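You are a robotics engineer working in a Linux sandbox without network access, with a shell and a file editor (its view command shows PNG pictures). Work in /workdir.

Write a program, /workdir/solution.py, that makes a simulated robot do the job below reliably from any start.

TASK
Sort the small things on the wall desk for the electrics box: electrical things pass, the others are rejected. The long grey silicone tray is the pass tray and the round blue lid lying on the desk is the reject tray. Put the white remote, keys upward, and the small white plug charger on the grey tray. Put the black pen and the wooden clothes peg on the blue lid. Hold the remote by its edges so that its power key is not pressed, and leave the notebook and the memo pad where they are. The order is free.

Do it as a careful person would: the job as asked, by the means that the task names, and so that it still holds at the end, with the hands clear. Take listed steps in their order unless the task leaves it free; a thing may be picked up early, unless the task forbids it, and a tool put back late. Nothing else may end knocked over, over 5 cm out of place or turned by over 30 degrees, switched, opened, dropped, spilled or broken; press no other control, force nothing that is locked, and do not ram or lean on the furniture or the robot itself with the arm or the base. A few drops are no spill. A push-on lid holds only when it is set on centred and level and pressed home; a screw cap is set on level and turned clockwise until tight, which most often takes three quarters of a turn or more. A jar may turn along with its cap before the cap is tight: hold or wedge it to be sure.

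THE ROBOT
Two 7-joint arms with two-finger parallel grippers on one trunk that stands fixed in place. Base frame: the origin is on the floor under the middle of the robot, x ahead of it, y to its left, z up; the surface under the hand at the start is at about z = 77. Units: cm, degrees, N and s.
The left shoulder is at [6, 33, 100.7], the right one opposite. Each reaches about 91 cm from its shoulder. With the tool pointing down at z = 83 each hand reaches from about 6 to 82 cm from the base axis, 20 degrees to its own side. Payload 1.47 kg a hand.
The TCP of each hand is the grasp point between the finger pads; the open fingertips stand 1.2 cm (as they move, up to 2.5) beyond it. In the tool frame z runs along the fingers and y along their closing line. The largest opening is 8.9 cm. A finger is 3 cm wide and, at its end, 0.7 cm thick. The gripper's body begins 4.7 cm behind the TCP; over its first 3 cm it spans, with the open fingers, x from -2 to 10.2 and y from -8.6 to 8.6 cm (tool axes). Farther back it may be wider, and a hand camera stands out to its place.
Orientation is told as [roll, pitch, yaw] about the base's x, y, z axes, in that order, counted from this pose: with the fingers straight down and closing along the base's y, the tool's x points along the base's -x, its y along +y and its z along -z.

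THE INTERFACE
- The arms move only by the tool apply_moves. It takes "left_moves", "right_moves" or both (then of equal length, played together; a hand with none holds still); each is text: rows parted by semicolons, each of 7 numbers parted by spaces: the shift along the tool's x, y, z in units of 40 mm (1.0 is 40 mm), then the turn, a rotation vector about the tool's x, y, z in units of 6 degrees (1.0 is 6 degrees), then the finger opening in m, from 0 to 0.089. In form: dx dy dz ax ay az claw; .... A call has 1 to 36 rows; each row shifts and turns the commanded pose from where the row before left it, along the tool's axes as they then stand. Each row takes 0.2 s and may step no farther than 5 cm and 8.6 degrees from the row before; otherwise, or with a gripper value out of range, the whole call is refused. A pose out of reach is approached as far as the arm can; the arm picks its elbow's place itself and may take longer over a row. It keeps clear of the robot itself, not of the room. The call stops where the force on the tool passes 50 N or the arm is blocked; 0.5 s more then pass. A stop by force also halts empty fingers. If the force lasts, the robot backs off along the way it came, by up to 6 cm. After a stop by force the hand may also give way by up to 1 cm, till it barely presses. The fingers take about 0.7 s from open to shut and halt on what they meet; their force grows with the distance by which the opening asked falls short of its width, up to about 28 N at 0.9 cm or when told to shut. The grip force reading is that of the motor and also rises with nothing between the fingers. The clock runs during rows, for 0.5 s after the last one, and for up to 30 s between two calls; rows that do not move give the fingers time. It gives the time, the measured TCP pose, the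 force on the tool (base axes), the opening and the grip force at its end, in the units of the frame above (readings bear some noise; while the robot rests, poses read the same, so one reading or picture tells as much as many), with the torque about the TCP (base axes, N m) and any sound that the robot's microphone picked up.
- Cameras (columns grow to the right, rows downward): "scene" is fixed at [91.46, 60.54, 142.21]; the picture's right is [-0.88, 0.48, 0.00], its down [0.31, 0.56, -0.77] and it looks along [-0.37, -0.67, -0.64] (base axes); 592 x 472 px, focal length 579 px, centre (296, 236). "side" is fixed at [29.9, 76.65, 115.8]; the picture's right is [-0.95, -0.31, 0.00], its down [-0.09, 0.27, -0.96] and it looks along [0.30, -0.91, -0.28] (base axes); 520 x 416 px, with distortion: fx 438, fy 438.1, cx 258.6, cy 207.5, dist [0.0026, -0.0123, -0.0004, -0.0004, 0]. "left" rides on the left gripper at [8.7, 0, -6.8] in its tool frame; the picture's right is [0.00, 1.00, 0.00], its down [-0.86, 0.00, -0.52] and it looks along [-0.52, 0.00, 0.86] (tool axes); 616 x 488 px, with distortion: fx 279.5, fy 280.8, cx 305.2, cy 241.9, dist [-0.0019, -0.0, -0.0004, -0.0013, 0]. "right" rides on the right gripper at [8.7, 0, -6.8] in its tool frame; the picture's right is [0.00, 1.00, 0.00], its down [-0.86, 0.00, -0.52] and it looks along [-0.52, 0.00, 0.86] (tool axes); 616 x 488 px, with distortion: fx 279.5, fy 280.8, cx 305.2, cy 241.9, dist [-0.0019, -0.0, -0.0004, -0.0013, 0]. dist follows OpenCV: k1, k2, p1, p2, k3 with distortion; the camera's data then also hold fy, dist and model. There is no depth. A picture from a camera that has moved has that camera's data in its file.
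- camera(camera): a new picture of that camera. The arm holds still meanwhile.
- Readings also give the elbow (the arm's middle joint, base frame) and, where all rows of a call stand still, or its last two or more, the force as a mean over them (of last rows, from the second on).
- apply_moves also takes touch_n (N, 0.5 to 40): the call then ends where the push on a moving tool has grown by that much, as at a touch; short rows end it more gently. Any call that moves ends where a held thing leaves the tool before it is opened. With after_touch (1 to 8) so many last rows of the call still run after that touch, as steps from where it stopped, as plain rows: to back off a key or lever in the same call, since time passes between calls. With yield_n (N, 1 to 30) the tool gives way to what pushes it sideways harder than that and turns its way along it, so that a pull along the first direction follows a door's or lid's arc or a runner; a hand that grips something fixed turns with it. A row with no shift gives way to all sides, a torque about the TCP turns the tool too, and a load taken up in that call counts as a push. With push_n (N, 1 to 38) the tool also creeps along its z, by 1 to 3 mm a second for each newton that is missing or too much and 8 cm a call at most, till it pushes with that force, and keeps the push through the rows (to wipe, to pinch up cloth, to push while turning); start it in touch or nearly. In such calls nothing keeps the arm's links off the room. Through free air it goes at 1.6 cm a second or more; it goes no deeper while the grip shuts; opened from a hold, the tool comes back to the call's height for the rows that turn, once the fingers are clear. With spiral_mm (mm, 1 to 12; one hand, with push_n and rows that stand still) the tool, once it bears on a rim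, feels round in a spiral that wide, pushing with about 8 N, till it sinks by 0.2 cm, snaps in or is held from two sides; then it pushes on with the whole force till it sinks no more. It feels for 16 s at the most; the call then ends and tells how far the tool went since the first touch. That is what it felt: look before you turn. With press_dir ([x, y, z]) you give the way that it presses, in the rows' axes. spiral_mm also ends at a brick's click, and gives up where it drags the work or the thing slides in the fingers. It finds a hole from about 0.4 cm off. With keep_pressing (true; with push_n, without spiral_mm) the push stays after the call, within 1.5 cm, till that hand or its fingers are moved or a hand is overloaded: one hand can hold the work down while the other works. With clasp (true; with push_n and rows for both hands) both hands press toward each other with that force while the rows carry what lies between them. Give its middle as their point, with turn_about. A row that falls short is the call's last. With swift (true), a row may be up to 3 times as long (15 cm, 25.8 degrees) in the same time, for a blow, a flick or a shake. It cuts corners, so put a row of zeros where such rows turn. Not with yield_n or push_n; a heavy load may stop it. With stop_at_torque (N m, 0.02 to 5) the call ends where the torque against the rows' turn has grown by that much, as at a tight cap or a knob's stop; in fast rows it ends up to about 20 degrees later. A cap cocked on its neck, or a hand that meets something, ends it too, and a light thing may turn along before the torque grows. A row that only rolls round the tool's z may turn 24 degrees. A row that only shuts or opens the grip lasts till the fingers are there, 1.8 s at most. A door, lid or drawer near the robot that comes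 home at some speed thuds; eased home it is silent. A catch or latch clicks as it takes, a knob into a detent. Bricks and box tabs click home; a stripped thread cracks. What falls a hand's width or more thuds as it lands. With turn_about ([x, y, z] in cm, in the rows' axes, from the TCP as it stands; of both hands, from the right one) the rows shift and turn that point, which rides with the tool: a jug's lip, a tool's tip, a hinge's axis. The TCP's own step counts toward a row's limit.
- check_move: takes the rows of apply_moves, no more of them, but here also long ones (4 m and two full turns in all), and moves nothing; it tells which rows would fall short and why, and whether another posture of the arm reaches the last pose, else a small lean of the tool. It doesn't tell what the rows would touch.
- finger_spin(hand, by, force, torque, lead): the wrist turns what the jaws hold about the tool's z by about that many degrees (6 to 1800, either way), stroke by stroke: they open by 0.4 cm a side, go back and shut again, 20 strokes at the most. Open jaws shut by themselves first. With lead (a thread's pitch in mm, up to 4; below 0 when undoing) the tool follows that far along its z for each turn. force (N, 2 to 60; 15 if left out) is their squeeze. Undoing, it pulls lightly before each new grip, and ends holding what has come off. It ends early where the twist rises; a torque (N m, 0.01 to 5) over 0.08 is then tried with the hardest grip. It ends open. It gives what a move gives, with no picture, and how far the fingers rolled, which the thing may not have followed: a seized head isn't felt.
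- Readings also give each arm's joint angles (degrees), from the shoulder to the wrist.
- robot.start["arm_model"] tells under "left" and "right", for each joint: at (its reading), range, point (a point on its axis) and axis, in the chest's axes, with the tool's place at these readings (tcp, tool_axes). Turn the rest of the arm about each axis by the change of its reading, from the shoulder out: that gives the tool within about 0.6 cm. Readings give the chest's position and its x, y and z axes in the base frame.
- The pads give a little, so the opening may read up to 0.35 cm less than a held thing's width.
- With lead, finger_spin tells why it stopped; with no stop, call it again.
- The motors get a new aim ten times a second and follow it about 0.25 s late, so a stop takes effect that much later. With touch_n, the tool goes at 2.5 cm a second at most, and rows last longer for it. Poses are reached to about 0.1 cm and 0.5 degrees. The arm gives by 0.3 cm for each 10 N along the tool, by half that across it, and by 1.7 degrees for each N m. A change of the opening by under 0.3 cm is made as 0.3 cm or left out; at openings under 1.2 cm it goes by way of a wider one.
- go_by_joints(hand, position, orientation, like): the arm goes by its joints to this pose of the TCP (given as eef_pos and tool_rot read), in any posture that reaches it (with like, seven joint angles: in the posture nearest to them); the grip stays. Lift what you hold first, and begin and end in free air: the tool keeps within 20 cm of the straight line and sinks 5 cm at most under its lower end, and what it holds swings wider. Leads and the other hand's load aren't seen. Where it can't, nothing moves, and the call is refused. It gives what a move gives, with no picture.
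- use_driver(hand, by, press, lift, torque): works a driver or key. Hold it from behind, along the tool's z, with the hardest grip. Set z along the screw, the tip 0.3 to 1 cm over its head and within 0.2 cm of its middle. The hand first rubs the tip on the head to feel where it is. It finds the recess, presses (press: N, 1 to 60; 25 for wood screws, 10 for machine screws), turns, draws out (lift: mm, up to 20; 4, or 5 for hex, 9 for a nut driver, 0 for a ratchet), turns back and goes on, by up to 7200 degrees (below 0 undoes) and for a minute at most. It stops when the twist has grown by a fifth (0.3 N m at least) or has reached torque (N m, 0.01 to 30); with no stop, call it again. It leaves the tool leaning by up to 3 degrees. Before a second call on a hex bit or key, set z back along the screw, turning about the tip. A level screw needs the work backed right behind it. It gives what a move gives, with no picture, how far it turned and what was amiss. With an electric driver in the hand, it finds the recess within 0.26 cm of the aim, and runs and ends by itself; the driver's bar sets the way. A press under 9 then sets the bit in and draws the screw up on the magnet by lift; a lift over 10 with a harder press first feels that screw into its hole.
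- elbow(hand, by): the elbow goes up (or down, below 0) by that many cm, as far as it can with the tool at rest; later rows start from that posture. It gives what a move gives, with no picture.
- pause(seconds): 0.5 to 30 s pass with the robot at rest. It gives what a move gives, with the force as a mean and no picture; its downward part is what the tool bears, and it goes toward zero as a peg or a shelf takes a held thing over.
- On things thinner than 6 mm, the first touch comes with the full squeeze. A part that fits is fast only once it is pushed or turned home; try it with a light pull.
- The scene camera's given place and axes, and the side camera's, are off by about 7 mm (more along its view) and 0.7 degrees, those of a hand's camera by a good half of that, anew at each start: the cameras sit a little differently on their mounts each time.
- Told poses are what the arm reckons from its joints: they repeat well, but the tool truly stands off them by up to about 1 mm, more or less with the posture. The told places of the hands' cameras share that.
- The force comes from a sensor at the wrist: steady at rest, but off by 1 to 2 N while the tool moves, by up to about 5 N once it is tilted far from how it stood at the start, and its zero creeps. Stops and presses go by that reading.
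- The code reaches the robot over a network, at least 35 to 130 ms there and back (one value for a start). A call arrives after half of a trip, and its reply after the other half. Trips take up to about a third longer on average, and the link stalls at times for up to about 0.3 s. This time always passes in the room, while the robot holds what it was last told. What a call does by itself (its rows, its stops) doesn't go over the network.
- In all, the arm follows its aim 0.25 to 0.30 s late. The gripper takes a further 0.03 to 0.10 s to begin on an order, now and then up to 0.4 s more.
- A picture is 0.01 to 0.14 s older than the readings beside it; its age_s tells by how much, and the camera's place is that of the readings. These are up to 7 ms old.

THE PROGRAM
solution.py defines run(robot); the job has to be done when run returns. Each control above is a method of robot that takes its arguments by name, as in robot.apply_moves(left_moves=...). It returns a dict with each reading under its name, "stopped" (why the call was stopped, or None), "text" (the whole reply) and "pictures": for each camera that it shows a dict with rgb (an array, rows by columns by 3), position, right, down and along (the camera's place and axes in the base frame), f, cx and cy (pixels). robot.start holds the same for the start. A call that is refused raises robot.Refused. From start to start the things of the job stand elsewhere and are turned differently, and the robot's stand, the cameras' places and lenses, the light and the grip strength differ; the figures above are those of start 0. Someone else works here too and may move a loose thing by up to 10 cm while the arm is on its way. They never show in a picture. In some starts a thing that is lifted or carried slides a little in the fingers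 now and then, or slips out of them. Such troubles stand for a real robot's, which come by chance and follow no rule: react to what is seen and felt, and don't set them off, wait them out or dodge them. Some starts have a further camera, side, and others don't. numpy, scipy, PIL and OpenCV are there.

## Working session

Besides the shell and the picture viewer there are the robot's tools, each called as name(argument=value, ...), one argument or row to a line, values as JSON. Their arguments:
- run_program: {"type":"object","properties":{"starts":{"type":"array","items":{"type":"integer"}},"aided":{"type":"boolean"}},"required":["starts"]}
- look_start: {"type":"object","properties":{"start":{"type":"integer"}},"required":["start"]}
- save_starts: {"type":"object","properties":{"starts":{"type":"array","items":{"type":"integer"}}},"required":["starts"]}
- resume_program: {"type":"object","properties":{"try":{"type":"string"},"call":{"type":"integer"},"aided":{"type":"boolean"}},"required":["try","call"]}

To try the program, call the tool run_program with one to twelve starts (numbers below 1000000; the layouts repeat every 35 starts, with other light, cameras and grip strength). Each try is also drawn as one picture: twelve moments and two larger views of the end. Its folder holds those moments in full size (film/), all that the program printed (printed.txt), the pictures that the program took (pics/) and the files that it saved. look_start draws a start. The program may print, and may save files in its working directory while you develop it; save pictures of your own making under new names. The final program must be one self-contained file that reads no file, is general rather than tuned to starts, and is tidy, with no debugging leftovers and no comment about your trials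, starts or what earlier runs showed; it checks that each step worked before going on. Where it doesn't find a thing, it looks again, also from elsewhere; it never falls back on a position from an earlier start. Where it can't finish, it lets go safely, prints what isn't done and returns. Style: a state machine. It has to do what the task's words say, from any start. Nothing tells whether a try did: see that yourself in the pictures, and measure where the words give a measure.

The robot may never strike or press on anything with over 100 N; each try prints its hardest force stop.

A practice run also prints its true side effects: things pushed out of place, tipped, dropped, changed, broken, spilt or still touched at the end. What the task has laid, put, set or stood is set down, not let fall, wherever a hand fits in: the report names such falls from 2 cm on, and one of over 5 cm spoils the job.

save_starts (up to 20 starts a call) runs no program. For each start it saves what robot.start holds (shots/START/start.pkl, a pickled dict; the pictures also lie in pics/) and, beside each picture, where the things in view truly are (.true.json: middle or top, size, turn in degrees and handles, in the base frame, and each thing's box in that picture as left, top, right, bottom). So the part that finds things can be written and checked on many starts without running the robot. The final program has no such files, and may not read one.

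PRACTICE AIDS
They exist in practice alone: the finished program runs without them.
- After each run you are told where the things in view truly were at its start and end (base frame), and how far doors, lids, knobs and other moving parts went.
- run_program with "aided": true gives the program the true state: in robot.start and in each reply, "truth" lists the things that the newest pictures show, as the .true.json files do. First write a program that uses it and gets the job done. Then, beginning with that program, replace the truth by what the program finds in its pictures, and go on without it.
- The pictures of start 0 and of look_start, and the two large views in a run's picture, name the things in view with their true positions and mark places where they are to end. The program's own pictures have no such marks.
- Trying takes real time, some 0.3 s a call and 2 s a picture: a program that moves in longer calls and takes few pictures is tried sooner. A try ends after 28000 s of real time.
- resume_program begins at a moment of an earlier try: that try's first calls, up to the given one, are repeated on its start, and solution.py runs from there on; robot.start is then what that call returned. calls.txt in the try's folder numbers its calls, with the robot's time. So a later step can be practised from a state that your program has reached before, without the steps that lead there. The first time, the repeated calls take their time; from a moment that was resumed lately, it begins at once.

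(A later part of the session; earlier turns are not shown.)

```bash
cd /workdir && cat src/b_vision.py
```

```text
# ---------------------------------------------------------------- seeing

COLOUR_AXES = np.float32([[1 / 3, 1 / 3, 1 / 3], [-1, 0, 1], [-0.5, 1, -0.5]])
MOUNT_SHIFTS = grid(span(1.2, 0.1), span(1.2, 0.1), span(2.2, 0.2))
HOUSING_SLOPE = 0.72          # from there down a hand's camera sees its own housing
SIDE_PROBES = 8
COARSEST = 0.4                # the largest pixel on the desk that is of any use
FINE_ENOUGH = 0.25            # and the largest by which things are told apart
FARTHEST_MOVE = 12.0          # a thing that has left its place is first looked for so near


def pick(image, columns, rows):
    return cv2.remap(image, np.ascontiguousarray(columns), np.ascontiguousarray(rows),
                     cv2.INTER_LINEAR, borderValue=(np.nan,) * 4)


def average(values, unseen=0.0):
    """The mean along the last axis, with a stand-in for what can't be seen."""
    return np.nan_to_num(values, nan=unseen).mean(-1)


class View:
    """A picture in log colours; what can't be seen in it is not a number."""

    def __init__(self, picture):
        self.lens = np.array([[picture["f"], 0, picture["cx"]],
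                              [0, picture.get("fy", picture["f"]), picture["cy"]], [0, 0, 1]])
        self.axes = np.array([picture["right"], picture["down"], picture["along"]])
        self.position = np.array(picture["position"], float)
        self.desk_colour = None
        rgb = cv2.undistort(picture["rgb"], self.lens, np.array(picture.get("dist", [0.0] * 5)))
        rgb = cv2.GaussianBlur(rgb.astype(np.float32), (0, 0), 1.0)
        self.logs = np.log(rgb + 8) @ COLOUR_AXES.T
        self.glare = rgb.min(-1) > 245
        self.logs[:2] = self.logs[-2:] = self.logs[:, :2] = self.logs[:, -2:] = np.nan

    def pixels(self, points):
        image = (points - self.position) @ (self.lens @ self.axes).T
        return (image[..., :2] / np.maximum(image[..., 2:], 0.5)).astype(np.float32)

    def hide(self, points):
        """Blanks out the convex body with these corners."""
        points = points[(points - self.position) @ self.axes[2] > 0.5]
        if len(points):
            mask = np.zeros(self.logs.shape[:2], np.uint8)
            cv2.fillConvexPoly(mask, cv2.convexHull(self.pixels(points).astype(np.int32)), 1)
            self.logs[cv2.dilate(mask, np.ones((7, 7))) > 0] = np.nan

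    def colours(self, points):
        pixels = self.pixels(points).reshape(-1, points.shape[-2], 2)
        return pick(self.logs, pixels[..., 0], pixels[..., 1]).reshape(points.shape)

    def grain(self, xy):
        """The size of a pixel at those points on the desk."""
        way = with_z(xy, DESK_Z) - self.position
        return np.sum(way ** 2, -1) / np.abs(way[..., 2]) / self.lens[0, 0]

    def desk_points(self, wall, step):
        """The points of a grid over the desk that show well."""
        xy = self.position[:2] + grid(span(75, step), span(75, step))
        height, width = self.logs.shape[:2]
        columns, rows = np.clip(self.pixels(with_z(xy, DESK_Z + 1)), 0, [width - 1, height - 1]).T
        keep = np.isfinite(self.logs[rows.astype(int), columns.astype(int), 0])
        if wall:
            keep &= np.abs(wall.distance(xy) - DESK_DEPTH / 2) < DESK_DEPTH / 2
        return xy[keep & (self.grain(xy) < COARSEST)]


class Mount:
    """Learns from the outlines of its own fingers how a hand's camera truly sits."""

    def __init__(self):
        self.evidence = -0.01 * np.sum((MOUNT_SHIFTS * [1, 1, 0.5]) ** 2, 1)

    def view(self, picture, pose, gap):
        """The picture from the camera's true place, with the fingers blanked out."""
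        view = View(picture)
        tip = np.array([0, gap / 2, finger_reach(gap)])
        outline = tip + [(1.5, 0.8, -1.5), (1.5, 0.7, 0), (1.5, 0, 0), (-1.5, 0, 0), (-1.5, 0, -3)]
        links = np.vstack([tip + grid((-1.6, 1.6), (0.3, 2.3), (-3.4,)),
                           grid((-1.6, 1.6), (0.5, 7.0), (-6.5,))])
        finger = finger_points(gap)
        mirrors = np.array([[1, 1, 1], [1, -1, 1]])
        if gap > 5.5:
            for mirror in mirrors:
                self.weigh(view, carried(outline * mirror, pose))
        view.position += MOUNT_SHIFTS[self.evidence.argmax()] @ view.axes
        for mirror, part in itertools.product(mirrors, (finger[finger[:, 1] > 0], links)):
            view.hide(carried(part * mirror, pose))
        view.logs[int(view.lens[1, 2] + HOUSING_SLOPE * view.lens[1, 1]):] = np.nan
        return view

    def weigh(self, view, corners):
        for start, end in zip(corners, corners[1:]):
            along = view.pixels(end) - view.pixels(start)
            across = along[::-1] * np.float32([2, -2]) / np.linalg.norm(along)
            edge = np.linspace(start, end, 7)[1:-1] - (MOUNT_SHIFTS @ view.axes)[:, None]
            one, other = (pick(view.logs, *np.moveaxis(view.pixels(edge) + step, -1, 0))
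                          for step in (across, -across))
            self.evidence += average(np.tanh(np.linalg.norm((one - other) * [3, 1.2, 1.4], axis=-1)))


@dataclass(frozen=True)
class Sighting:
    thing: Thing
    outline: float            # how clear the part of its outline is that shows
    faintest: float           # the same for its least clear side
    marks: float
    shown: float              # the share of its outline that shows
    whole: bool               # some of each side shows

    @property
    def merit(self):
        return self.outline + 0.3 * self.faintest + 0.5 * self.marks + 0.2 * self.shown

    @property
    def clear(self):
        """Whether all that shows of its outline is as it should be."""
        outline, faintest, _ = self.thing.shape.looks.needs
        return self.outline > outline and self.faintest > faintest

    @property
    def sure(self):
        return self.merit > 1.23 and self.marks >= 2 * self.thing.shape.looks.needs[2]

    def convinces(self, expected):
        """Less is asked of a thing that is seen where it was expected."""
        looks = self.thing.shape.looks
        if expected:
            outline, marks = looks.hints
            return self.shown > 0.55 and self.outline > outline and self.marks >= marks
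        return self.clear and self.whole and self.shown > 0.7 and self.marks >= looks.needs[2]


class Finder:
    """Fits one shape to one view.  A place is x, y, z and yaw."""

    def __init__(self, view, room, name, shape):
        self.view, self.room, self.name, self.shape = view, room, name, shape
        self.reach = float(np.clip(0.25 * shape.width, 0.55, 1.4))
        self.round = 2 * shape.corner >= shape.width
        self.turn = 0.0 if self.round else np.degrees(2 / np.hypot(shape.length, shape.width))
        self.outline = self.rim()
        looks, off = shape.looks, np.zeros_like(view.logs)
        if view.desk_colour is not None:
            off = view.logs - np.float32(view.desk_colour + looks.tint)
        likeness = 1 / (1 + (0.5 * np.sum((off / np.float32(looks.leeway)) ** 2, -1)) ** 2)
        contrast = view.logs @ np.float32(looks.contrast) - looks.hue * np.abs(off[..., 1])
        self.image = np.dstack([contrast, likeness, view.logs[..., 0],
                                np.where(view.glare, np.float32(np.nan), contrast)])

    def sample(self, places, points):
        """Contrast, likeness, brightness and contrast out of glare at points of the
        shape, for each place."""
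        lens = self.view.lens @ self.view.axes
        along = heading(places[:, 3])
        columns = [along @ lens[:, :2].T, along @ [lens[:, 1], -lens[:, 0]],
                   np.broadcast_to(lens[:, 2], (len(places), 3)),
                   (places[:, :3] - self.view.position) @ lens.T]
        matrices = np.stack(columns, -1).swapaxes(0, 1).astype(np.float32)
        u, v, w = matrices @ np.vstack([points.T, np.ones(len(points))]).astype(np.float32)
        w = np.maximum(w, 0.5)
        return pick(self.image, u / w, v / w)

    def rim(self):
        """Points round the shape's outline, side by side, and the way out at each."""
        half = np.array([self.shape.length, self.shape.width]) / 2
        along = np.linspace(-1, 1, 2 * SIDE_PROBES + 1)[1::2]
        box = half * np.vstack([turned(grid([1], along), yaw) for yaw in (0, 90, 180, 270)])
        core = np.clip(box, self.shape.corner - half, half - self.shape.corner)
        outward = (box - core) / np.linalg.norm(box - core, axis=1, keepdims=True)
        return core + self.shape.corner * outward, outward

    def steps(self, places, reach, strictness):
        """How clearly the shape's edge shows at each point of its outline, from -1 to 1.
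        With strictness, an edge counts only as far as the colour within is right."""
        shape, (edge, outward) = self.shape, self.outline
        top, outside = shape.height - shape.bevel, edge + reach * outward
        rings = [with_z(outside, top), with_z(outside, shape.bevel)]
        for inset in filter(None, (min(reach, 0.28 * shape.width), shape.looks.skin)):
            core = np.array([shape.length, shape.width]) / 2 - inset
            rings.append(with_z(np.clip(edge - inset * outward, -core, core), top))
        if shape.looks.glossy:
            rings.append(rings[2] * [1, -1, 1])
        high, low, *insides = np.split(self.sample(places, np.vstack(rings)), len(rings), axis=1)
        camera = turned(self.view.position[:2] - places[:, :2], -places[:, 3])
        facing = camera @ outward.T > np.sum(edge * outward, 1)
        ground = np.where(facing, low[..., 3], high[..., 3])
        return np.max([np.tanh(inside[..., 0] - ground) * (1 - strictness * (1 - inside[..., 1]))
                       for inside in insides], 0)

    def marks(self, places):
        """How clearly the shape's marks show, from 0 to 1, at each place."""
        points = [(x, y, z) for x, z, *across in self.shape.looks.marks for y in across]
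        if not points:
            return np.zeros(len(places))
        values = self.sample(places, np.array(points))[..., 2].reshape(len(places), -1, 3)
        return average(np.tanh(np.abs(values[..., 0] - np.median(values, -1)) / 0.3), 0.05)

    def seeds(self, xy):
        """The most promising places on a coarse grid, apart from each other."""
        if not len(xy):
            return []
        count = 1 if self.round else int(180 / (1.3 * self.reach * self.turn))
        points = np.repeat(with_z(xy, self.room.support(self.name, xy)), count, 0)
        places = np.column_stack([points, np.tile(np.arange(count) * 180 / count, len(xy))])
        scores = [average(self.steps(part, self.reach, 1.0), 0.3)
                  for part in np.array_split(places, len(places) // 4000 + 1)]
        seeds = []
        for place in places[np.argsort(-np.concatenate(scores))[:600]]:
            if len(seeds) < 10 and all(np.linalg.norm(place[:2] - seed[:2]) > 2.5 * self.reach
                                       or abs(wrap(place[3] - seed[3], 180)) > 40 for seed in seeds):
                seeds.append(place)
        return seeds

    def fit(self, place):
        """The sighting at the best place near this one."""
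        grain = self.view.grain(place[:2])
        moves = grid(span(1, 0.5), span(1, 0.5), [0], np.unique(self.turn * span(1, 0.5)))
        for step in self.reach * 0.6 ** np.arange(7):
            places = place + step * moves
            steps = self.steps(places, max(step, 2 * grain, 0.2), 0.3)
            place = places[average(steps, 0.55).argmax()]
            place[2] = self.room.support(self.name, place[:2])
        both = place + [[0, 0, 0, 0], [0, 0, 0, 180]]
        marks = self.marks(both)
        place = both[marks.argmax()]
        sides = self.steps(place[None], max(2.5 * grain, 0.35), 0.6).reshape(4, -1)
        counts, sums = np.isfinite(sides).sum(1), np.nansum(sides, 1)
        shown = max(counts.sum(), 1) / sides.size
        faintest = np.min(sums / np.maximum(counts, 1), where=counts > 2, initial=1.0)
        error = 3 * grain + 4 * (1 - shown) ** 2
        return Sighting(Thing(self.name, self.shape, place[:2], place[2], place[3], error),
                        sums.sum() / sides.size / shown, faintest, marks.max(), shown,
                        counts.min() > 2)


def wall_steps(view, lines, pivot, reach):
    """How clearly the brown desk gives way to the grey wall at points along each of
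    the lines (yaw, offset), and the grain there."""
    inward, along = heading(lines[:, :1]), heading(lines[:, :1] + 90)
    xy = lines[:, 1:, None] * inward + (along @ pivot + span(50, 2.5))[..., None] * along
    grain = view.grain(xy)
    reach = np.clip(2.5 * grain, reach, 2.0)[..., None]
    desk, foot, wall = (view.colours(with_z(xy + beyond * inward, DESK_Z))[..., 1]
                        for beyond in (-reach, reach, reach + 3))
    steps = np.tanh((np.minimum(foot, wall) - desk) / 0.25)
    return np.where(grain < 1.0, np.maximum(steps, -0.2), np.nan), grain


def find_tub(view, room):
    """The tall white tub, by the blue band round its foot, or None."""
    xy = view.desk_points(room.wall, 1.0)
    xy = xy[room.things["lid"].distance(xy) > 0]
    if not len(xy):
        return None
    around = heading(bearing(view.position[:2] - xy)[:, None] + span(50, 10))
    desk, band, low, high = (view.colours(with_z(xy[:, None] + radius * around, DESK_Z + z))[..., 1]
                             for radius, z in ((7.4, 0), (6.2, 1.5), (6.4, 4.2), (6.6, 8)))
    scores = average(np.tanh(np.minimum((band - np.fmax(low, high)) / 0.3, (low - desk) / 0.1)))
    if scores.max() < 0.42:
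        return None
    middle = xy[scores > scores.max() - 0.05].mean(0)
    return Thing("tub", TUB, middle, DESK_Z, 0.0, 4 * view.grain(middle))


def corners(thing):
    """Points whose hull holds a thing."""
    shape = thing.shape
    if 2 * shape.corner >= shape.width:
        outline = thing.xy + shape.corner * heading(np.arange(0, 360, 20))
    else:
        outline = thing.footprint()
    return np.vstack([with_z(outline, thing.z), with_z(outline, thing.top)])


class Sight:
    """Keeps the room up to date from the cameras' pictures."""

    def __init__(self, room):
        self.room = room
        self.samples = {name: np.empty((0, 5)) for name in HANDS}
        self.pivot = self.lines = self.line_evidence = None

    def orient(self, views, fixed_views):
        """Finds the lid, and in the hands' views the wall behind it.  Tells whether it has."""
        lids = []
        for view in views + fixed_views:
            finder = Finder(view, self.room, "lid", SHAPES["lid"])
            fits = [finder.fit(place) for place in finder.seeds(view.desk_points(None, 1.8))]
            lids += [fit.thing for fit in fits if fit.outline > 0.8 and fit.shown > 0.55]
        if not lids:
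            return False
        lid = min(lids, key=lambda thing: thing.error)
        lines = grid(bearing(lid.xy) + span(90, 2), np.arange(6, DESK_DEPTH - 8))
        lines[:, 1] += heading(lines[:, 0]) @ lid.xy
        evidence = sum(np.nansum(wall_steps(view, lines, lid.xy, 1.5)[0], 1) for view in views)
        if evidence.max() < 10:
            return False
        self.room.things["lid"] = lid
        self.room.wall = Wall(*lines[evidence.argmax()])
        self.pivot = lid.xy
        self.lines = grid(self.room.wall.yaw + span(4, 0.2),
                          self.room.wall.distance(lid.xy) + span(3, 0.1))
        self.lines[:, 1] += heading(self.lines[:, 0]) @ lid.xy
        self.line_evidence = np.zeros(len(self.lines))
        return True

    def take_bearings(self, camera, view):
        """Refines the wall and the tub, and samples the desk's colour."""
        room = self.room
        steps, grain = wall_steps(view, self.lines, self.pivot, 0.25)
        seen = np.isfinite(steps).mean(0) > 0.9
        self.line_evidence += np.nansum((steps / grain ** 2)[:, seen], 1)
        if self.line_evidence.any():
            room.wall = Wall(*self.lines[self.line_evidence.argmax()])
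        tub = find_tub(view, room)
        if tub:
            self.accept(tub)
        if "tub" in room.things:
            view.hide(corners(room.things["tub"]))
        xy = view.desk_points(room.wall, 2.0)
        if len(xy):
            samples = np.hstack([xy, view.colours(with_z(xy, DESK_Z))])
            self.samples[camera] = np.vstack([self.samples[camera], samples])

    def desk_colour(self, camera):
        """The colour of the bare desk in a camera's pictures, or None."""
        samples = self.samples[camera]
        for thing in self.room.things.values():
            samples = samples[thing.distance(samples) > 1.5]
        return np.nanmedian(samples[:, 2:], 0) if len(samples) > 20 else None

    def study(self, camera, view, names, sought):
        """Tells which of the named things a view shows.  Those that are sought, or
        gone from their place, are looked for all over it."""
        self.take_bearings(camera, view)
        seen = set()
        for name in names:
            view.desk_colour = self.desk_colour(camera)
            shapes = [SHAPES[name]] + (TUMBLED.get(name, []) if name in self.room.fallen else [])
            found = [pair for shape in shapes for pair in self.candidates(view, name, shape, sought)]
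            if found:
                self.accept(max(found, key=lambda pair: pair[0])[1])
                seen.add(name)
        return seen

    def accept(self, thing):
        known = self.room.things.get(thing.name)
        if (known is None or thing.error < max(1.3 * known.error, 0.45)
                or np.linalg.norm(thing.xy - known.xy) > 1.5 * (thing.error + known.error)):
            self.room.things[thing.name] = thing

    def candidates(self, view, name, shape, sought):
        """Where a thing of this shape may lie, each with its merit."""
        finder, known = Finder(view, self.room, name, shape), self.room.things.get(name)
        fits, search = [], name in sought
        if known and known.error < 2 and view.grain(known.xy) < FINE_ENOUGH:
            fit = finder.fit(np.array([*known.xy, known.z, known.yaw]))
            if fit.shown > 0.25:
                fits.append(fit)
                search = not fit.clear or (search and not fit.convinces(True))
        if search:
            xy = view.desk_points(self.room.wall, 1.3 * finder.reach)
            fits += [finder.fit(place) for place in finder.seeds(xy[view.grain(xy) < FINE_ENOUGH])]
        for fit in fits:
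            off = np.linalg.norm(fit.thing.xy - known.xy) if known else np.inf
            expected = known is not None and off < known.error + 1.0 and known.error < 2
            within = known is None or off < FARTHEST_MOVE + 2 * known.error
            if within and fit.convinces(expected) and self.plausible(fit, off):
                yield fit.merit + 0.15 * expected, fit.thing

    def plausible(self, fit, off):
        """Rules out the parts, edges and shadows of other things."""
        thing = fit.thing
        axis = thing.xy + span(0.45, 0.09)[:, None] * thing.shape.length * heading(thing.yaw)
        for other in self.room.others(thing.name):
            if other.name not in SUPPORTS and thing.name in GOALS and other.distance(thing.xy) < 0:
                return False
            edge = other.shape.rim / 2
            beside = np.abs(other.distance(axis) + edge) < edge + 0.8 + min(other.error, 1.0)
            if thing.shape.width < 2 and off > 1.5 and beside.mean() > 0.65 and not fit.sure:
                return False
        return True
```

```bash
cd /workdir && cat dev/spy.py dev/drops.py dev/sm.sh dev/sim.py dev/sub.py dev/lk.py dev/gr.py; ls runs dev
```

```text
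import pickle as _pk,builtins as _bi,time as _tm
_F=open('dbg.txt','w')
def _log(*a): _bi.print(*a,file=_F,flush=True)
def print(*a): _log('PRINT',*a);_bi.print(*a)
_NAMES={'air conditioner remote':('remote',90),'silicone iron rest':('tray',90),'pen':('pen',-90),'blue tub lid':('lid',0),'clothes peg':('peg',0),'plug charger':('charger',0),'notebook':('notebook',90),'memo pad':('memo',90),'wet wipes tub':('tub',0)}
def _tthing(t):
    n,dy=_NAMES[t['name']];xy=np.array(t['centre'][:2]);yaw=t['yaw']+dy
    if n=='charger': xy=xy-.85*heading(yaw)
    if n=='peg' and t['tilt']<45: xy=xy+.38*heading(yaw+90)
    if n=='pen': xy=xy-.4*heading(yaw)
    return Thing(n,SHAPES.get(n,TUB),xy,t['foot_top_z'][0],yaw,t['tilt'])
class _Spy:
    def __init__(s,r): s.r=r;s.start=r.start;s.Refused=r.Refused;s.log=[('start',{},r.start)];s.truth={}
    def __getattr__(s,n):
        f=getattr(s.r,n)
        def g(**k):
            r=f(**k);s.log.append((n,k,r))
            if n=='camera': s.truth={_NAMES[t['name']][0]:_tthing(t) for t in r.get('truth',[]) if t['name'] in _NAMES}
            if n in('apply_moves','elbow','go_by_joints'):
                h=k.get('hand') or ('left' if 'left_moves' in k else 'right')
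                _log('   .',len(s.log)-1,r['clock'],h,k[h+'_moves'].count(';')+1 if n=='apply_moves' else n,r[h+'_eef_pos'],r[h+'_tool_rot'],'F',r[h+'_contact_force'],'gap',r[h+'_finger_gap'],'q',np.round(r[h+'_joint angles']).astype(int).tolist(),'e',np.round(r[h+'_elbow']).astype(int).tolist(),*[l for l in r['text'].split('\n') if 'reach' in l],'STOP '+str(r['stopped'])[:90] if r['stopped'] else '')
            return r
        return g
class _Job(Job):
    def look(s,names=SHAPES):
        t0=_tm.process_time();old=dict(s.room.things);seen=super().look(names);out=[]
        for n in [*SHAPES,'tub']:
            a=s.room.things.get(n);b=s.robot.truth.get(n)
            if n in seen or a is not old.get(n):
                m=n+('' if a is not old.get(n) else '=')+('*' if a.shape is not SHAPES.get(n,TUB) else '')
                if n in old and displaced(a,old[n])>1.5 and n not in('lid','tub'): m+=' MOVED(%.1f)'%displaced(a,old[n])
                if b:
                    e=b.local(a.xy);dy=0 if n in('lid','tub') else wrap(a.yaw-b.yaw,360 if n in('peg','charger','remote') else 180)
                    m+='(%.1f %.1f %.0f%s)'%(*e,dy,' tilt%d'%b.error if b.error>3 and n not in('lid','pen') else '')+(' BAD' if np.linalg.norm(e)>1.2 or abs(wrap(dy,180))>8 else '')
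                out.append(m)
        _log('  look',len(s.robot.log)-1,s.hand.name,' '.join(out),'| sought',*sorted(s.sought),'| cpu %.1f'%(_tm.process_time()-t0))
        return seen
    def plan(s,name):
        t0=_tm.process_time();ok=super().plan(name);g=s.transfer
        if ok: _log('  plan',name,'HAUL'*s.hauling,g.arm.name,g.pose.round(1).tolist(),'open %.1f w %.1f foot %.1f cost %.1f'%(g.opening,g.grip.width(g.thing.shape),g.footing,g.cost),'spot',s.spot.round(1).tolist(),'cpu %.1f'%(_tm.process_time()-t0))
        else: _log('  NO PLAN',name,s.room.things.get(name) and (s.room.things[name].xy.round(1),round(s.room.things[name].yaw)))
        return ok
for _s in State:
    if _s is not State.END:
        def _w(self,_n=_s.name.lower()):
            _log(_n.upper());return getattr(Job,_n)(self)
        setattr(_Job,_s.name.lower(),_w)
def run(robot):
    robot=_Spy(robot)
    try: _Job(robot).run()
    finally: _pk.dump(robot.log,open('log.pkl','wb'))

# dev only: lets each thing fall once in mid-carry, to exercise the recovery
class _DropJob(_Job):
    def __init__(s,robot):
        super().__init__(robot);s.rng=np.random.default_rng(int(robot.start['pictures']['left']['rgb'].sum()));s.dropped=Counter()
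    def travel(s,pose,opening,floor=TRAVEL_Z):
        h=s.hand
        if h.holds and s.dropped[s.transfer.thing.name]<{'pen':2}.get(s.transfer.thing.name,1):
            g=s.transfer;s.dropped[g.thing.name]+=1
            stops=route(s.room,h.arm,h.pose,pose,h.gap,floor,g)
            poses=trace(h.pose,stops,1.5);k=int(s.rng.integers(1,len(poses)+1))
            h.follow(poses[:k]);h.opening=min(h.gap+1.6,8.9);h.follow(poses[[k-1]*2]);h.opening=opening;h.follow(poses[[k-1]*4])
            _log('PRINT forced drop',g.thing.name,k,len(poses),g.thing_at(h.pose,0).xy.round(1))
            raise Trouble('forced drop')
        super().travel(pose,opening,floor)
_Job=_DropJob
#!/bin/sh
# summary of runs: notable lines only
for d in "$@"; do echo "== $d"; grep -nE "PRINT|BAD|MOVED|NO PLAN|reach|left the tool|\*|blocked" $d/dbg.txt | cut -c1-270; done
"""planner-only simulation: random moves of one thing on the 20 known layouts. sim.py thing n part"""
from dset import *
from geo import load,truth,uv
from collections import Counter
import time
NAMES={'air conditioner remote':('remote',90),'silicone iron rest':('tray',90),'pen':('pen',-90),'blue tub lid':('lid',0),'clothes peg':('peg',0),'plug charger':('charger',0),'notebook':('notebook',90),'memo pad':('memo',90),'wet wipes tub':('tub',0)}
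def tthing(t):
    n,dy=NAMES[t['name']];xy=np.array(t['centre'][:2]);yaw=t['yaw']+dy
    if n=='charger': xy=xy-.85*heading(yaw)
    if n=='peg': xy=xy+.38*heading(yaw+90)
    return Thing(n,SHAPES.get(n,TUB),xy,t['foot_top_z'][0],yaw,.3)
WV={5:70.8,12:70.8,14:70.8,16:75.8}
def troom(i):
    T=truth(i);r=Room()
    for t in T.values():
        if t['name'] in NAMES: th=tthing(t);r.things[th.name]=th
    r.wall=Wall(-45,uv(T['right desk drawer']['centre'])[1]+28.4 if 'right desk drawer' in T else WV[i])
    return r
def job(i):
    r=R();r.start=load(i);r.Refused=KeyError;J=Job(r);J.room=troom(i);J.sought=set();return J
def put(J):
    n=J.transfer.thing.name;t=J.room.things[n];J.room.things[n]=replace(t,xy=J.spot[:2],z=J.spot[2],yaw=J.spot[3])
if __name__=='__main__':
  name=sys.argv[1];N=int(sys.argv[2]);part=int(sys.argv[3]);res=Counter()
  for i in range(part,20,2):
    J=job(i);rng=np.random.default_rng(i);room=J.room
    for n in GOALS:
        if n==name: break
        assert J.plan(n);put(J)
    t0=room.things[name];sh=J.hands['left'].arm.shoulder
    for k in range(N):
        while 1:
            t=t0 if k==0 else replace(t0,xy=t0.xy+rng.uniform(3,10)*heading(rng.uniform(0,360)),yaw=t0.yaw+rng.uniform(-20,20))
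            if name!='charger' and k: t=replace(t,z=float(room.support(name,t.xy)))
            fp=t.footprint()
            if k==0 or (room.clearance(with_z(fp,t.z+.2),0,name)>.5 and np.ptp(room.support(name,fp))<.1 and room.wall.distance(fp).max()<DESK_DEPTH): break
        room.things[name]=t;seq=[];r0=np.linalg.norm(t.xy-sh[:2])
        for _ in range(5):
            if not J.plan(name): seq.append('NONE');break
            g=J.transfer
            if not J.hauling: seq.append('ok');break
            seq.append('H');put(J)
        res[' '.join(seq)]+=1
        if seq[-1]!='ok' or len(seq)>2:
            t=room.things[name];print(i,k,seq,'r0 %.1f r %.1f'%(r0,np.linalg.norm(t.xy-sh[:2])),t.xy.round(1),round(t.yaw),'wall %.1f'%room.wall.distance(t.xy),{o.name:round(o.distance(t.footprint()).min(),1) for o in room.others(name) if o.distance(t.footprint()).min()<6},flush=True)
  print(res)
def sub(p,*pairs):
    p='/workdir/'+p;s=open(p).read()
    for a,b in zip(pairs[::2],pairs[1::2]):
        assert s.count(a)==1,(p,a,s.count(a));s=s.replace(a,b)
    open(p,'w').write(s)
"""lk.py run idx... : montage of the pictures of these calls"""
import sys,pickle,cv2,numpy as np;sys.path.insert(0,'/workdir/dev')
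from mont import mont
ims=[];lab=[];L=None
for a in sys.argv[1:]:
    if not a.isdigit(): L=pickle.load(open(f'/workdir/runs/{a}/log.pkl','rb'));run=a;continue
    n,k,r=L[int(a)]
    for c,p in r['pictures'].items():
        if c in('left','right') and (n!='camera' or c==k['camera']): ims.append(p['rgb']);lab.append(f'{run} {a} {c}')
mont(ims,min(len(ims),3 if len(ims)>4 else 2),'/workdir/dev/m.png',lab)
"""table of grasps and outcomes: gr.py thing run-globs"""
import sys,glob,re
name=sys.argv[1]
for pat in sys.argv[2:]:
  for f in sorted(glob.glob(f'/workdir/runs/{pat}/dbg.txt')):
    L=open(f).read().split('\n');plan=None
    for i,l in enumerate(L):
        if l.startswith('  plan'): plan=l
        if l=='GRASP' and plan.split()[1]==name:
            out=[];gaps=[]
            for m in L[i+1:]:
                if m in('SURVEY','CHOOSE'): break
                if m.startswith('PRINT'): out.append(m[17:110])
                g=re.search(r'gap ([\d.]+)',m)
                if g and m.startswith('   .'): gaps.append(g.group(1))
            p=re.search(r'(HAUL)? *(left|right) (\[.*?\]) open ([\d.]+) w ([\d.]+)',plan)
            print(f.split('/')[-2].ljust(14),p.group(1) or '',p.group(2),p.group(3),'w',p.group(5),' '.join(gaps[3:7]),*out)
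dev:
C.pkl
G0.pkl
G1.pkl
R.pkl
a_model_v1.py
again.py
b_vision_v1.py
base.py
c1.py
c_plan_v1.py
d_hand_v1.py
data.py
drops.py
dset.py
exp1.py
fp.py
fp0.txt
fp1.txt
geo.py
gr.py
gs.py
gs_peg0.pkl
gs_peg1.pkl
gs_pen0.pkl
gs_pen1.pkl
gsr.py
lk.py
m.png
m1.png
m1.py
m2.png
m2.py
mkset.py
mont.py
moves.py
o0.txt
o1.txt
pen2.py
pen2_0.pkl
pen2_1.pkl
pen2r.py
pen_variants.txt
pg.py
pg2.py
pg3.py
pp.py
replay.py
rp.py
s1.py
s2.py
s3.py
s4.py
set
sim.py
sm.sh
sol_exp1.py
spy.py
st1.py
sub.py
t1.py
t2.py
t3.py
t4.py
t5.py
t6.py
tab.py
tp.py
tp2.py
v2.py
v3.py
v4.py
v5.py
v6.py
v7.py
v8.py
vt.py

runs:
002_start0
003_start0
004_start0
005_start10
005_start17
005_start4
005_start6
006_start6
007_start1
007_start11
007_start2
007_start3
007_start5
007_start7
007_start8
007_start9
008_start0
009_start1
009_start2
009_start3
009_start4
009_start5
009_start6
010_start10
010_start11
010_start12
010_start13
010_start7
010_start8
010_start9
011_start13
011_start14
011_start15
011_start16
011_start17
011_start9
012_start18
012_start19
012_start35
012_start36
012_start37
012_start38
013_start35
013_start37
013_start39
013_start40
013_start41
013_start42
```

```bash
cd /workdir && sh dev/sm.sh runs/013_start35 runs/013_start37 runs/013_start39 runs/013_start40 runs/013_start41 runs/013_start42
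```

```text
== runs/013_start35
7:  look 5 left lid=(0.1 0.4 0) notebook=(0.4 -0.1 -1) charger(0.1 -0.3 0) peg(1.7 0.5 4) BAD tub(-0.8 0.4 0) | sought | cpu 0.7
26:PRINT forced drop pen 5 17 [67.   5.4]
27:PRINT Trouble in CARRY: forced drop
43:PRINT Trouble in GRASP: the pen is not where it was
65:PRINT forced drop pen 2 13 [67.6  3.6]
66:PRINT Trouble in CARRY: forced drop
88:  look 52 right lid=(0.1 0.4 0) peg MOVED(1.7)(0.2 0.2 0) | sought | cpu 0.2
113:PRINT forced drop peg 9 11 [70.1 -8.1]
114:PRINT Trouble in CARRY: forced drop
131:PRINT Trouble in GRASP: the fingers did not come down beside the peg
177:PRINT forced drop remote 23 25 [43.4 -7.1]
178:PRINT Trouble in CARRY: forced drop
225:PRINT forced drop charger 13 34 [72.5  4.6]
226:PRINT Trouble in CARRY: forced drop
231:  look 140 left lid=(-0.1 -0.0 0) memo=(0.4 0.2 1) charger MOVED(2.7)(-0.1 -0.2 -0 tilt19) pen(-0.4 -0.2 -2) peg(0.4 0.1 1) | sought | cpu 0.6
== runs/013_start37
26:PRINT forced drop pen 2 17 [65.7  9.5]
27:PRINT Trouble in CARRY: forced drop
51:PRINT forced drop pen 4 16 [66.8  5.1]
52:PRINT Trouble in CARRY: forced drop
99:PRINT forced drop peg 3 15 [ 64.  -21.7]
100:PRINT Trouble in CARRY: forced drop
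108:  look 68 right lid=(-0.1 -0.2 0) tray=(-0.2 -0.3 1) memo=(0.1 -0.4 -1) pen=(0.1 0.0 -2) peg MOVED(2.5)(0.1 -0.2 -0 tilt180) | sought | cpu 0.6
150:PRINT forced drop remote 23 25 [43.2 -7.3]
151:PRINT Trouble in CARRY: forced drop
198:PRINT forced drop charger 18 37 [68.9  3.1]
199:PRINT Trouble in CARRY: forced drop
215:  look 134 left charger MOVED(3.1)(-0.2 0.6 71) BAD | sought | cpu 0.3
216:PRINT Trouble in GRASP: the charger is not where it was
219:  look 136 left notebook(0.0 0.1 1) memo=(0.2 -0.1 0) charger MOVED(3.2)(0.1 -0.1 2) peg(0.2 -0.4 1 tilt180) | sought | cpu 0.6
== runs/013_start39
28:PRINT forced drop pen 2 17 [66.2  9.3]
29:PRINT Trouble in CARRY: forced drop
53:PRINT forced drop pen 4 16 [67.3  5. ]
54:PRINT Trouble in CARRY: forced drop
101:PRINT forced drop peg 5 15 [ 67.  -24.7]
102:PRINT Trouble in CARRY: forced drop
110:  look 70 right lid(0.1 -0.0 0) memo(0.3 -0.4 3) pen(-0.3 0.4 1) peg MOVED(7.1)(0.2 -0.1 1) | sought | cpu 0.6
112:  NO PLAN peg (array([ 67.9, -30.9]), 47)
130:PRINT forced drop remote 13 25 [50.   1.1]
131:PRINT Trouble in CARRY: forced drop
139:  NO PLAN peg (array([ 67.9, -30.9]), 47)
163:  NO PLAN peg (array([ 67.9, -30.9]), 47)
184:  NO PLAN peg (array([ 67.9, -30.9]), 47)
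188:  look 116 left charger MOVED(9.1)(0.0 -0.1 -1) | sought | cpu 0.3
191:  NO PLAN peg (array([ 67.9, -30.9]), 47)
208:PRINT forced drop charger 14 32 [66.5  3.2]
209:PRINT Trouble in CARRY: forced drop
217:  look 133 left lid=(0.1 -0.0 0) notebook(0.1 -0.1 -0) memo(0.0 -0.5 -1) charger MOVED(1.8)(0.0 -0.0 -1) pen(-0.1 -0.1 -0) | sought | cpu 0.5
219:  NO PLAN peg (array([ 67.9, -30.9]), 47)
227:  look 137 left charger* MOVED(3.6)(0.2 0.8 -103) BAD | sought | cpu 0.3
228:PRINT Trouble in GRASP: the charger is not where it was
231:  look 139 left memo(0.0 -0.6 0) charger MOVED(3.6)(-0.2 0.1 -0) | sought | cpu 0.5
234:  NO PLAN peg (array([ 67.9, -30.9]), 47)
238:  look 141 left charger*(-1.0 -0.2 9) BAD | sought | cpu 0.4
242:  look 143 left charger*(-1.3 -0.3 -171) BAD | sought | cpu 0.2
246:PRINT Trouble in GRASP: the fingers did not close on the charger
252:  look 151 left notebook=(0.1 -0.1 -0) charger*(-1.2 -0.2 -177) BAD | sought | cpu 0.4
255:  NO PLAN peg (array([ 67.9, -30.9]), 47)
260:  look 154 right lid=(0.1 -0.0 0) memo(0.2 -0.5 0) charger MOVED(1.5)(0.2 -0.1 1) pen=(-0.1 -0.1 -0) | sought | cpu 0.3
280:  NO PLAN peg (array([ 67.9, -30.9]), 47)
286:  NO PLAN peg (array([ 67.9, -30.9]), 47)
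292:  NO PLAN peg (array([ 67.9, -30.9]), 47)
298:PRINT Not done: the peg is not on the lid.
== runs/013_start40
5:   . 3 12.8 left elbow [49.5, 12.68, 100.73] [-0.1, 0.0, 154.8] F [0.0, 0.1, -0.1] gap 8.87 q [80, 1, -56, 110, 1, 70, -1] e [11, 30, 130] left hand out of reach, approached as far as the arm can: row 1 
30:PRINT forced drop pen 4 17 [74.7  9.9]
31:PRINT Trouble in CARRY: forced drop
55:PRINT forced drop pen 9 14 [77.8 -1.2]
56:PRINT Trouble in CARRY: forced drop
61:  look 40 right lid=(0.2 0.5 0) pen MOVED(3.3)(0.3 0.3 -3) | sought | cpu 0.7
103:PRINT forced drop peg 9 20 [ 69.  -17.3]
104:PRINT Trouble in CARRY: forced drop
112:  look 72 right lid=(-0.2 -0.0 0) tray=(-1.0 -0.4 0) memo(-0.2 0.0 -4) pen=(-0.2 -0.2 -0) peg MOVED(2.2)(0.1 -0.5 -0 tilt180) | sought | cpu 0.5
150:   . 96 187.1 left 4 [65.7, 14.64, 83.54] [-0.2, 0.0, -134.7] F [0.1, 0.2, 0.1] gap 3.8 q [47, 45, -41, 84, 32, 62, 45] e [25, 18, 118] STOP stopped in row 4 (left hand): the held thing left the tool; the commanded pose is now the 
151:PRINT Trouble in CARRY: the left hand was stopped in row 4 (left hand): the held thing left the tool
167:PRINT Trouble in GRASP: the remote is not where it was
170:  look 106 left memo(0.4 0.0 0) remote(0.3 0.2 0) peg* MOVED(2.0)(-1.5 -1.4 -178 tilt180) BAD | sought | cpu 0.4
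189:PRINT forced drop remote 8 25 [61.2  8.6]
190:PRINT Trouble in CARRY: forced drop
237:PRINT forced drop charger 23 41 [69.9  9. ]
238:PRINT Trouble in CARRY: forced drop
244:  look 152 left notebook=(0.5 -0.1 0) charger(0.3 0.0 -166 tilt16) BAD | sought | cpu 0.4
254:  look 156 left charger(0.3 -0.1 9 tilt16) BAD | sought | cpu 0.3
== runs/013_start41
31:PRINT forced drop pen 11 17 [68.  12.4]
32:PRINT Trouble in CARRY: forced drop
37:  look 26 left lid remote= pen MOVED(1.6) | sought | cpu 0.5
62:PRINT forced drop pen 4 8 [69.   9.8]
63:PRINT Trouble in CARRY: forced drop
91:  look 58 left lid(0.1 -0.0 0) pen(0.6 0.5 -86) BAD | sought | cpu 0.2
110:PRINT forced drop peg 19 21 [67.4  6.9]
111:PRINT Trouble in CARRY: forced drop
116:  look 73 left lid(0.1 0.0 0) pen(0.2 0.6 -72) BAD peg(-0.2 0.0 0) | sought | cpu 0.4
122:  look 75 left lid(0.0 0.1 0) pen(0.3 0.4 -72) BAD peg(-0.2 -0.0 0) | sought | cpu 0.3
130:PRINT Trouble in GRASP: the fingers did not close on the peg
132:   . 81 147.2 left 2 [67.09, 6.21, 82.76] [15.3, 0.2, -138.1] F [-0.2, -0.6, -0.5] gap 0.0 q [8, 39, 18, 92, -7, 37, 67] e [28, 28, 120] STOP stopped in row 2 (left hand): the held thing left the tool; the commanded pose is now the 
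135:  look 84 left lid(0.1 0.1 0) pen(0.3 0.5 -80) BAD peg(-0.2 -0.0 -0) | sought | cpu 0.3
141:  look 86 left lid(0.1 0.1 0) pen(0.4 0.4 -79) BAD peg(-0.2 0.0 -0) | sought | cpu 0.2
149:PRINT Trouble in GRASP: the fingers did not close on the peg
154:  look 95 left lid(0.0 0.0 0) pen MOVED(1.6)(0.4 0.3 86) BAD peg MOVED(2.2)(-0.0 0.1 0) | sought | cpu 0.3
160:  look 97 left lid(0.1 0.1 0) pen(0.4 0.4 86) BAD peg(-0.1 0.1 0) | sought | cpu 0.2
168:PRINT Trouble in GRASP: the fingers did not close on the peg
176:  look 108 left lid(0.1 0.1 0) pen MOVED(2.5)(0.5 0.5 65) BAD peg(0.2 0.1 -0) | sought | cpu 0.7
181:  look 110 left lid=(0.1 0.1 0) pen(0.5 0.5 65) BAD peg(0.2 -0.1 -1) | sought | cpu 0.3
192:  look 118 left lid=(0.1 -0.1 0) pen=(0.5 0.4 61) BAD | sought | cpu 0.3
198:  look 123 left lid=(0.6 0.1 0) pen(0.9 0.5 74) BAD peg(0.2 -0.1 -1) | sought | cpu 0.3
217:PRINT forced drop remote 1 25 [56.7 26.7]
218:PRINT Trouble in CARRY: forced drop
234:PRINT Trouble in GRASP: the remote is not where it was
297:PRINT forced drop charger 4 36 [79.8 32.6]
298:PRINT Trouble in CARRY: forced drop
306:  look 187 left lid=(0.6 0.1 0) charger MOVED(5.0)(-0.2 -0.1 -1) peg=(0.2 -0.1 -1) | sought | cpu 0.5
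334:  look 204 left lid(0.1 -0.0 0) notebook=(0.2 -0.0 -0) pen(0.4 0.4 75) BAD peg(-0.1 0.1 0) | sought charger remote tray | cpu 0.8
== runs/013_start42
26:PRINT forced drop pen 15 17 [72.  -5.1]
27:PRINT Trouble in CARRY: forced drop
51:PRINT forced drop pen 2 4 [71.8 -5.2]
52:PRINT Trouble in CARRY: forced drop
57:  look 36 right lid(-0.1 0.1 0) memo=(-0.1 -0.0 1) pen(0.8 -0.4 -52) BAD | sought | cpu 0.5
63:  look 38 right lid(-0.1 0.0 0) memo=(-0.1 -0.0 1) pen(0.7 -0.3 -52) BAD | sought | cpu 0.3
67:  look 40 right pen(0.7 -0.4 -51) BAD | sought | cpu 0.1
80:  look 51 right lid(-0.1 0.0 0) memo=(-0.1 -0.0 1) pen(0.4 -0.5 -88) BAD | sought | cpu 0.2
99:PRINT forced drop peg 10 13 [ 71.8 -11.3]
100:PRINT Trouble in CARRY: forced drop
105:  look 66 right lid(0.0 -0.0 0) pen(0.1 -0.6 65) BAD peg(-0.1 -0.1 -0) | sought | cpu 0.4
111:  look 68 right lid(0.0 -0.0 0) pen(0.1 -0.5 64) BAD peg(-0.1 -0.0 -0) | sought | cpu 0.3
122:  look 76 right lid=(0.0 -0.0 0) pen=(0.4 -0.6 -89) BAD | sought | cpu 0.2
128:  look 81 right lid(0.0 0.0 0) memo=(-0.1 -0.0 1) pen=(0.1 -0.5 60) BAD peg(-0.0 -0.0 0) | sought | cpu 0.2
148:PRINT forced drop remote 3 25 [57.1 12.8]
149:PRINT Trouble in CARRY: forced drop
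197:PRINT forced drop charger 39 40 [ 48.7 -16.2]
198:PRINT Trouble in CARRY: forced drop
232:  look 145 left lid(0.2 0.1 0) notebook=(-0.1 -0.0 0) memo(-0.0 -0.5 -1) pen(0.1 -0.5 60) BAD peg(-0.1 0.1 0) | sought charger remote tray | cpu 0.9
234:  look 147 left tray(-0.1 -0.0 1) memo(0.1 -0.5 -0) remote(0.1 0.1 -0) charger(-0.2 0.1 -0) pen=(0.1 -0.5 60) BAD | sought | cpu 0.4
```

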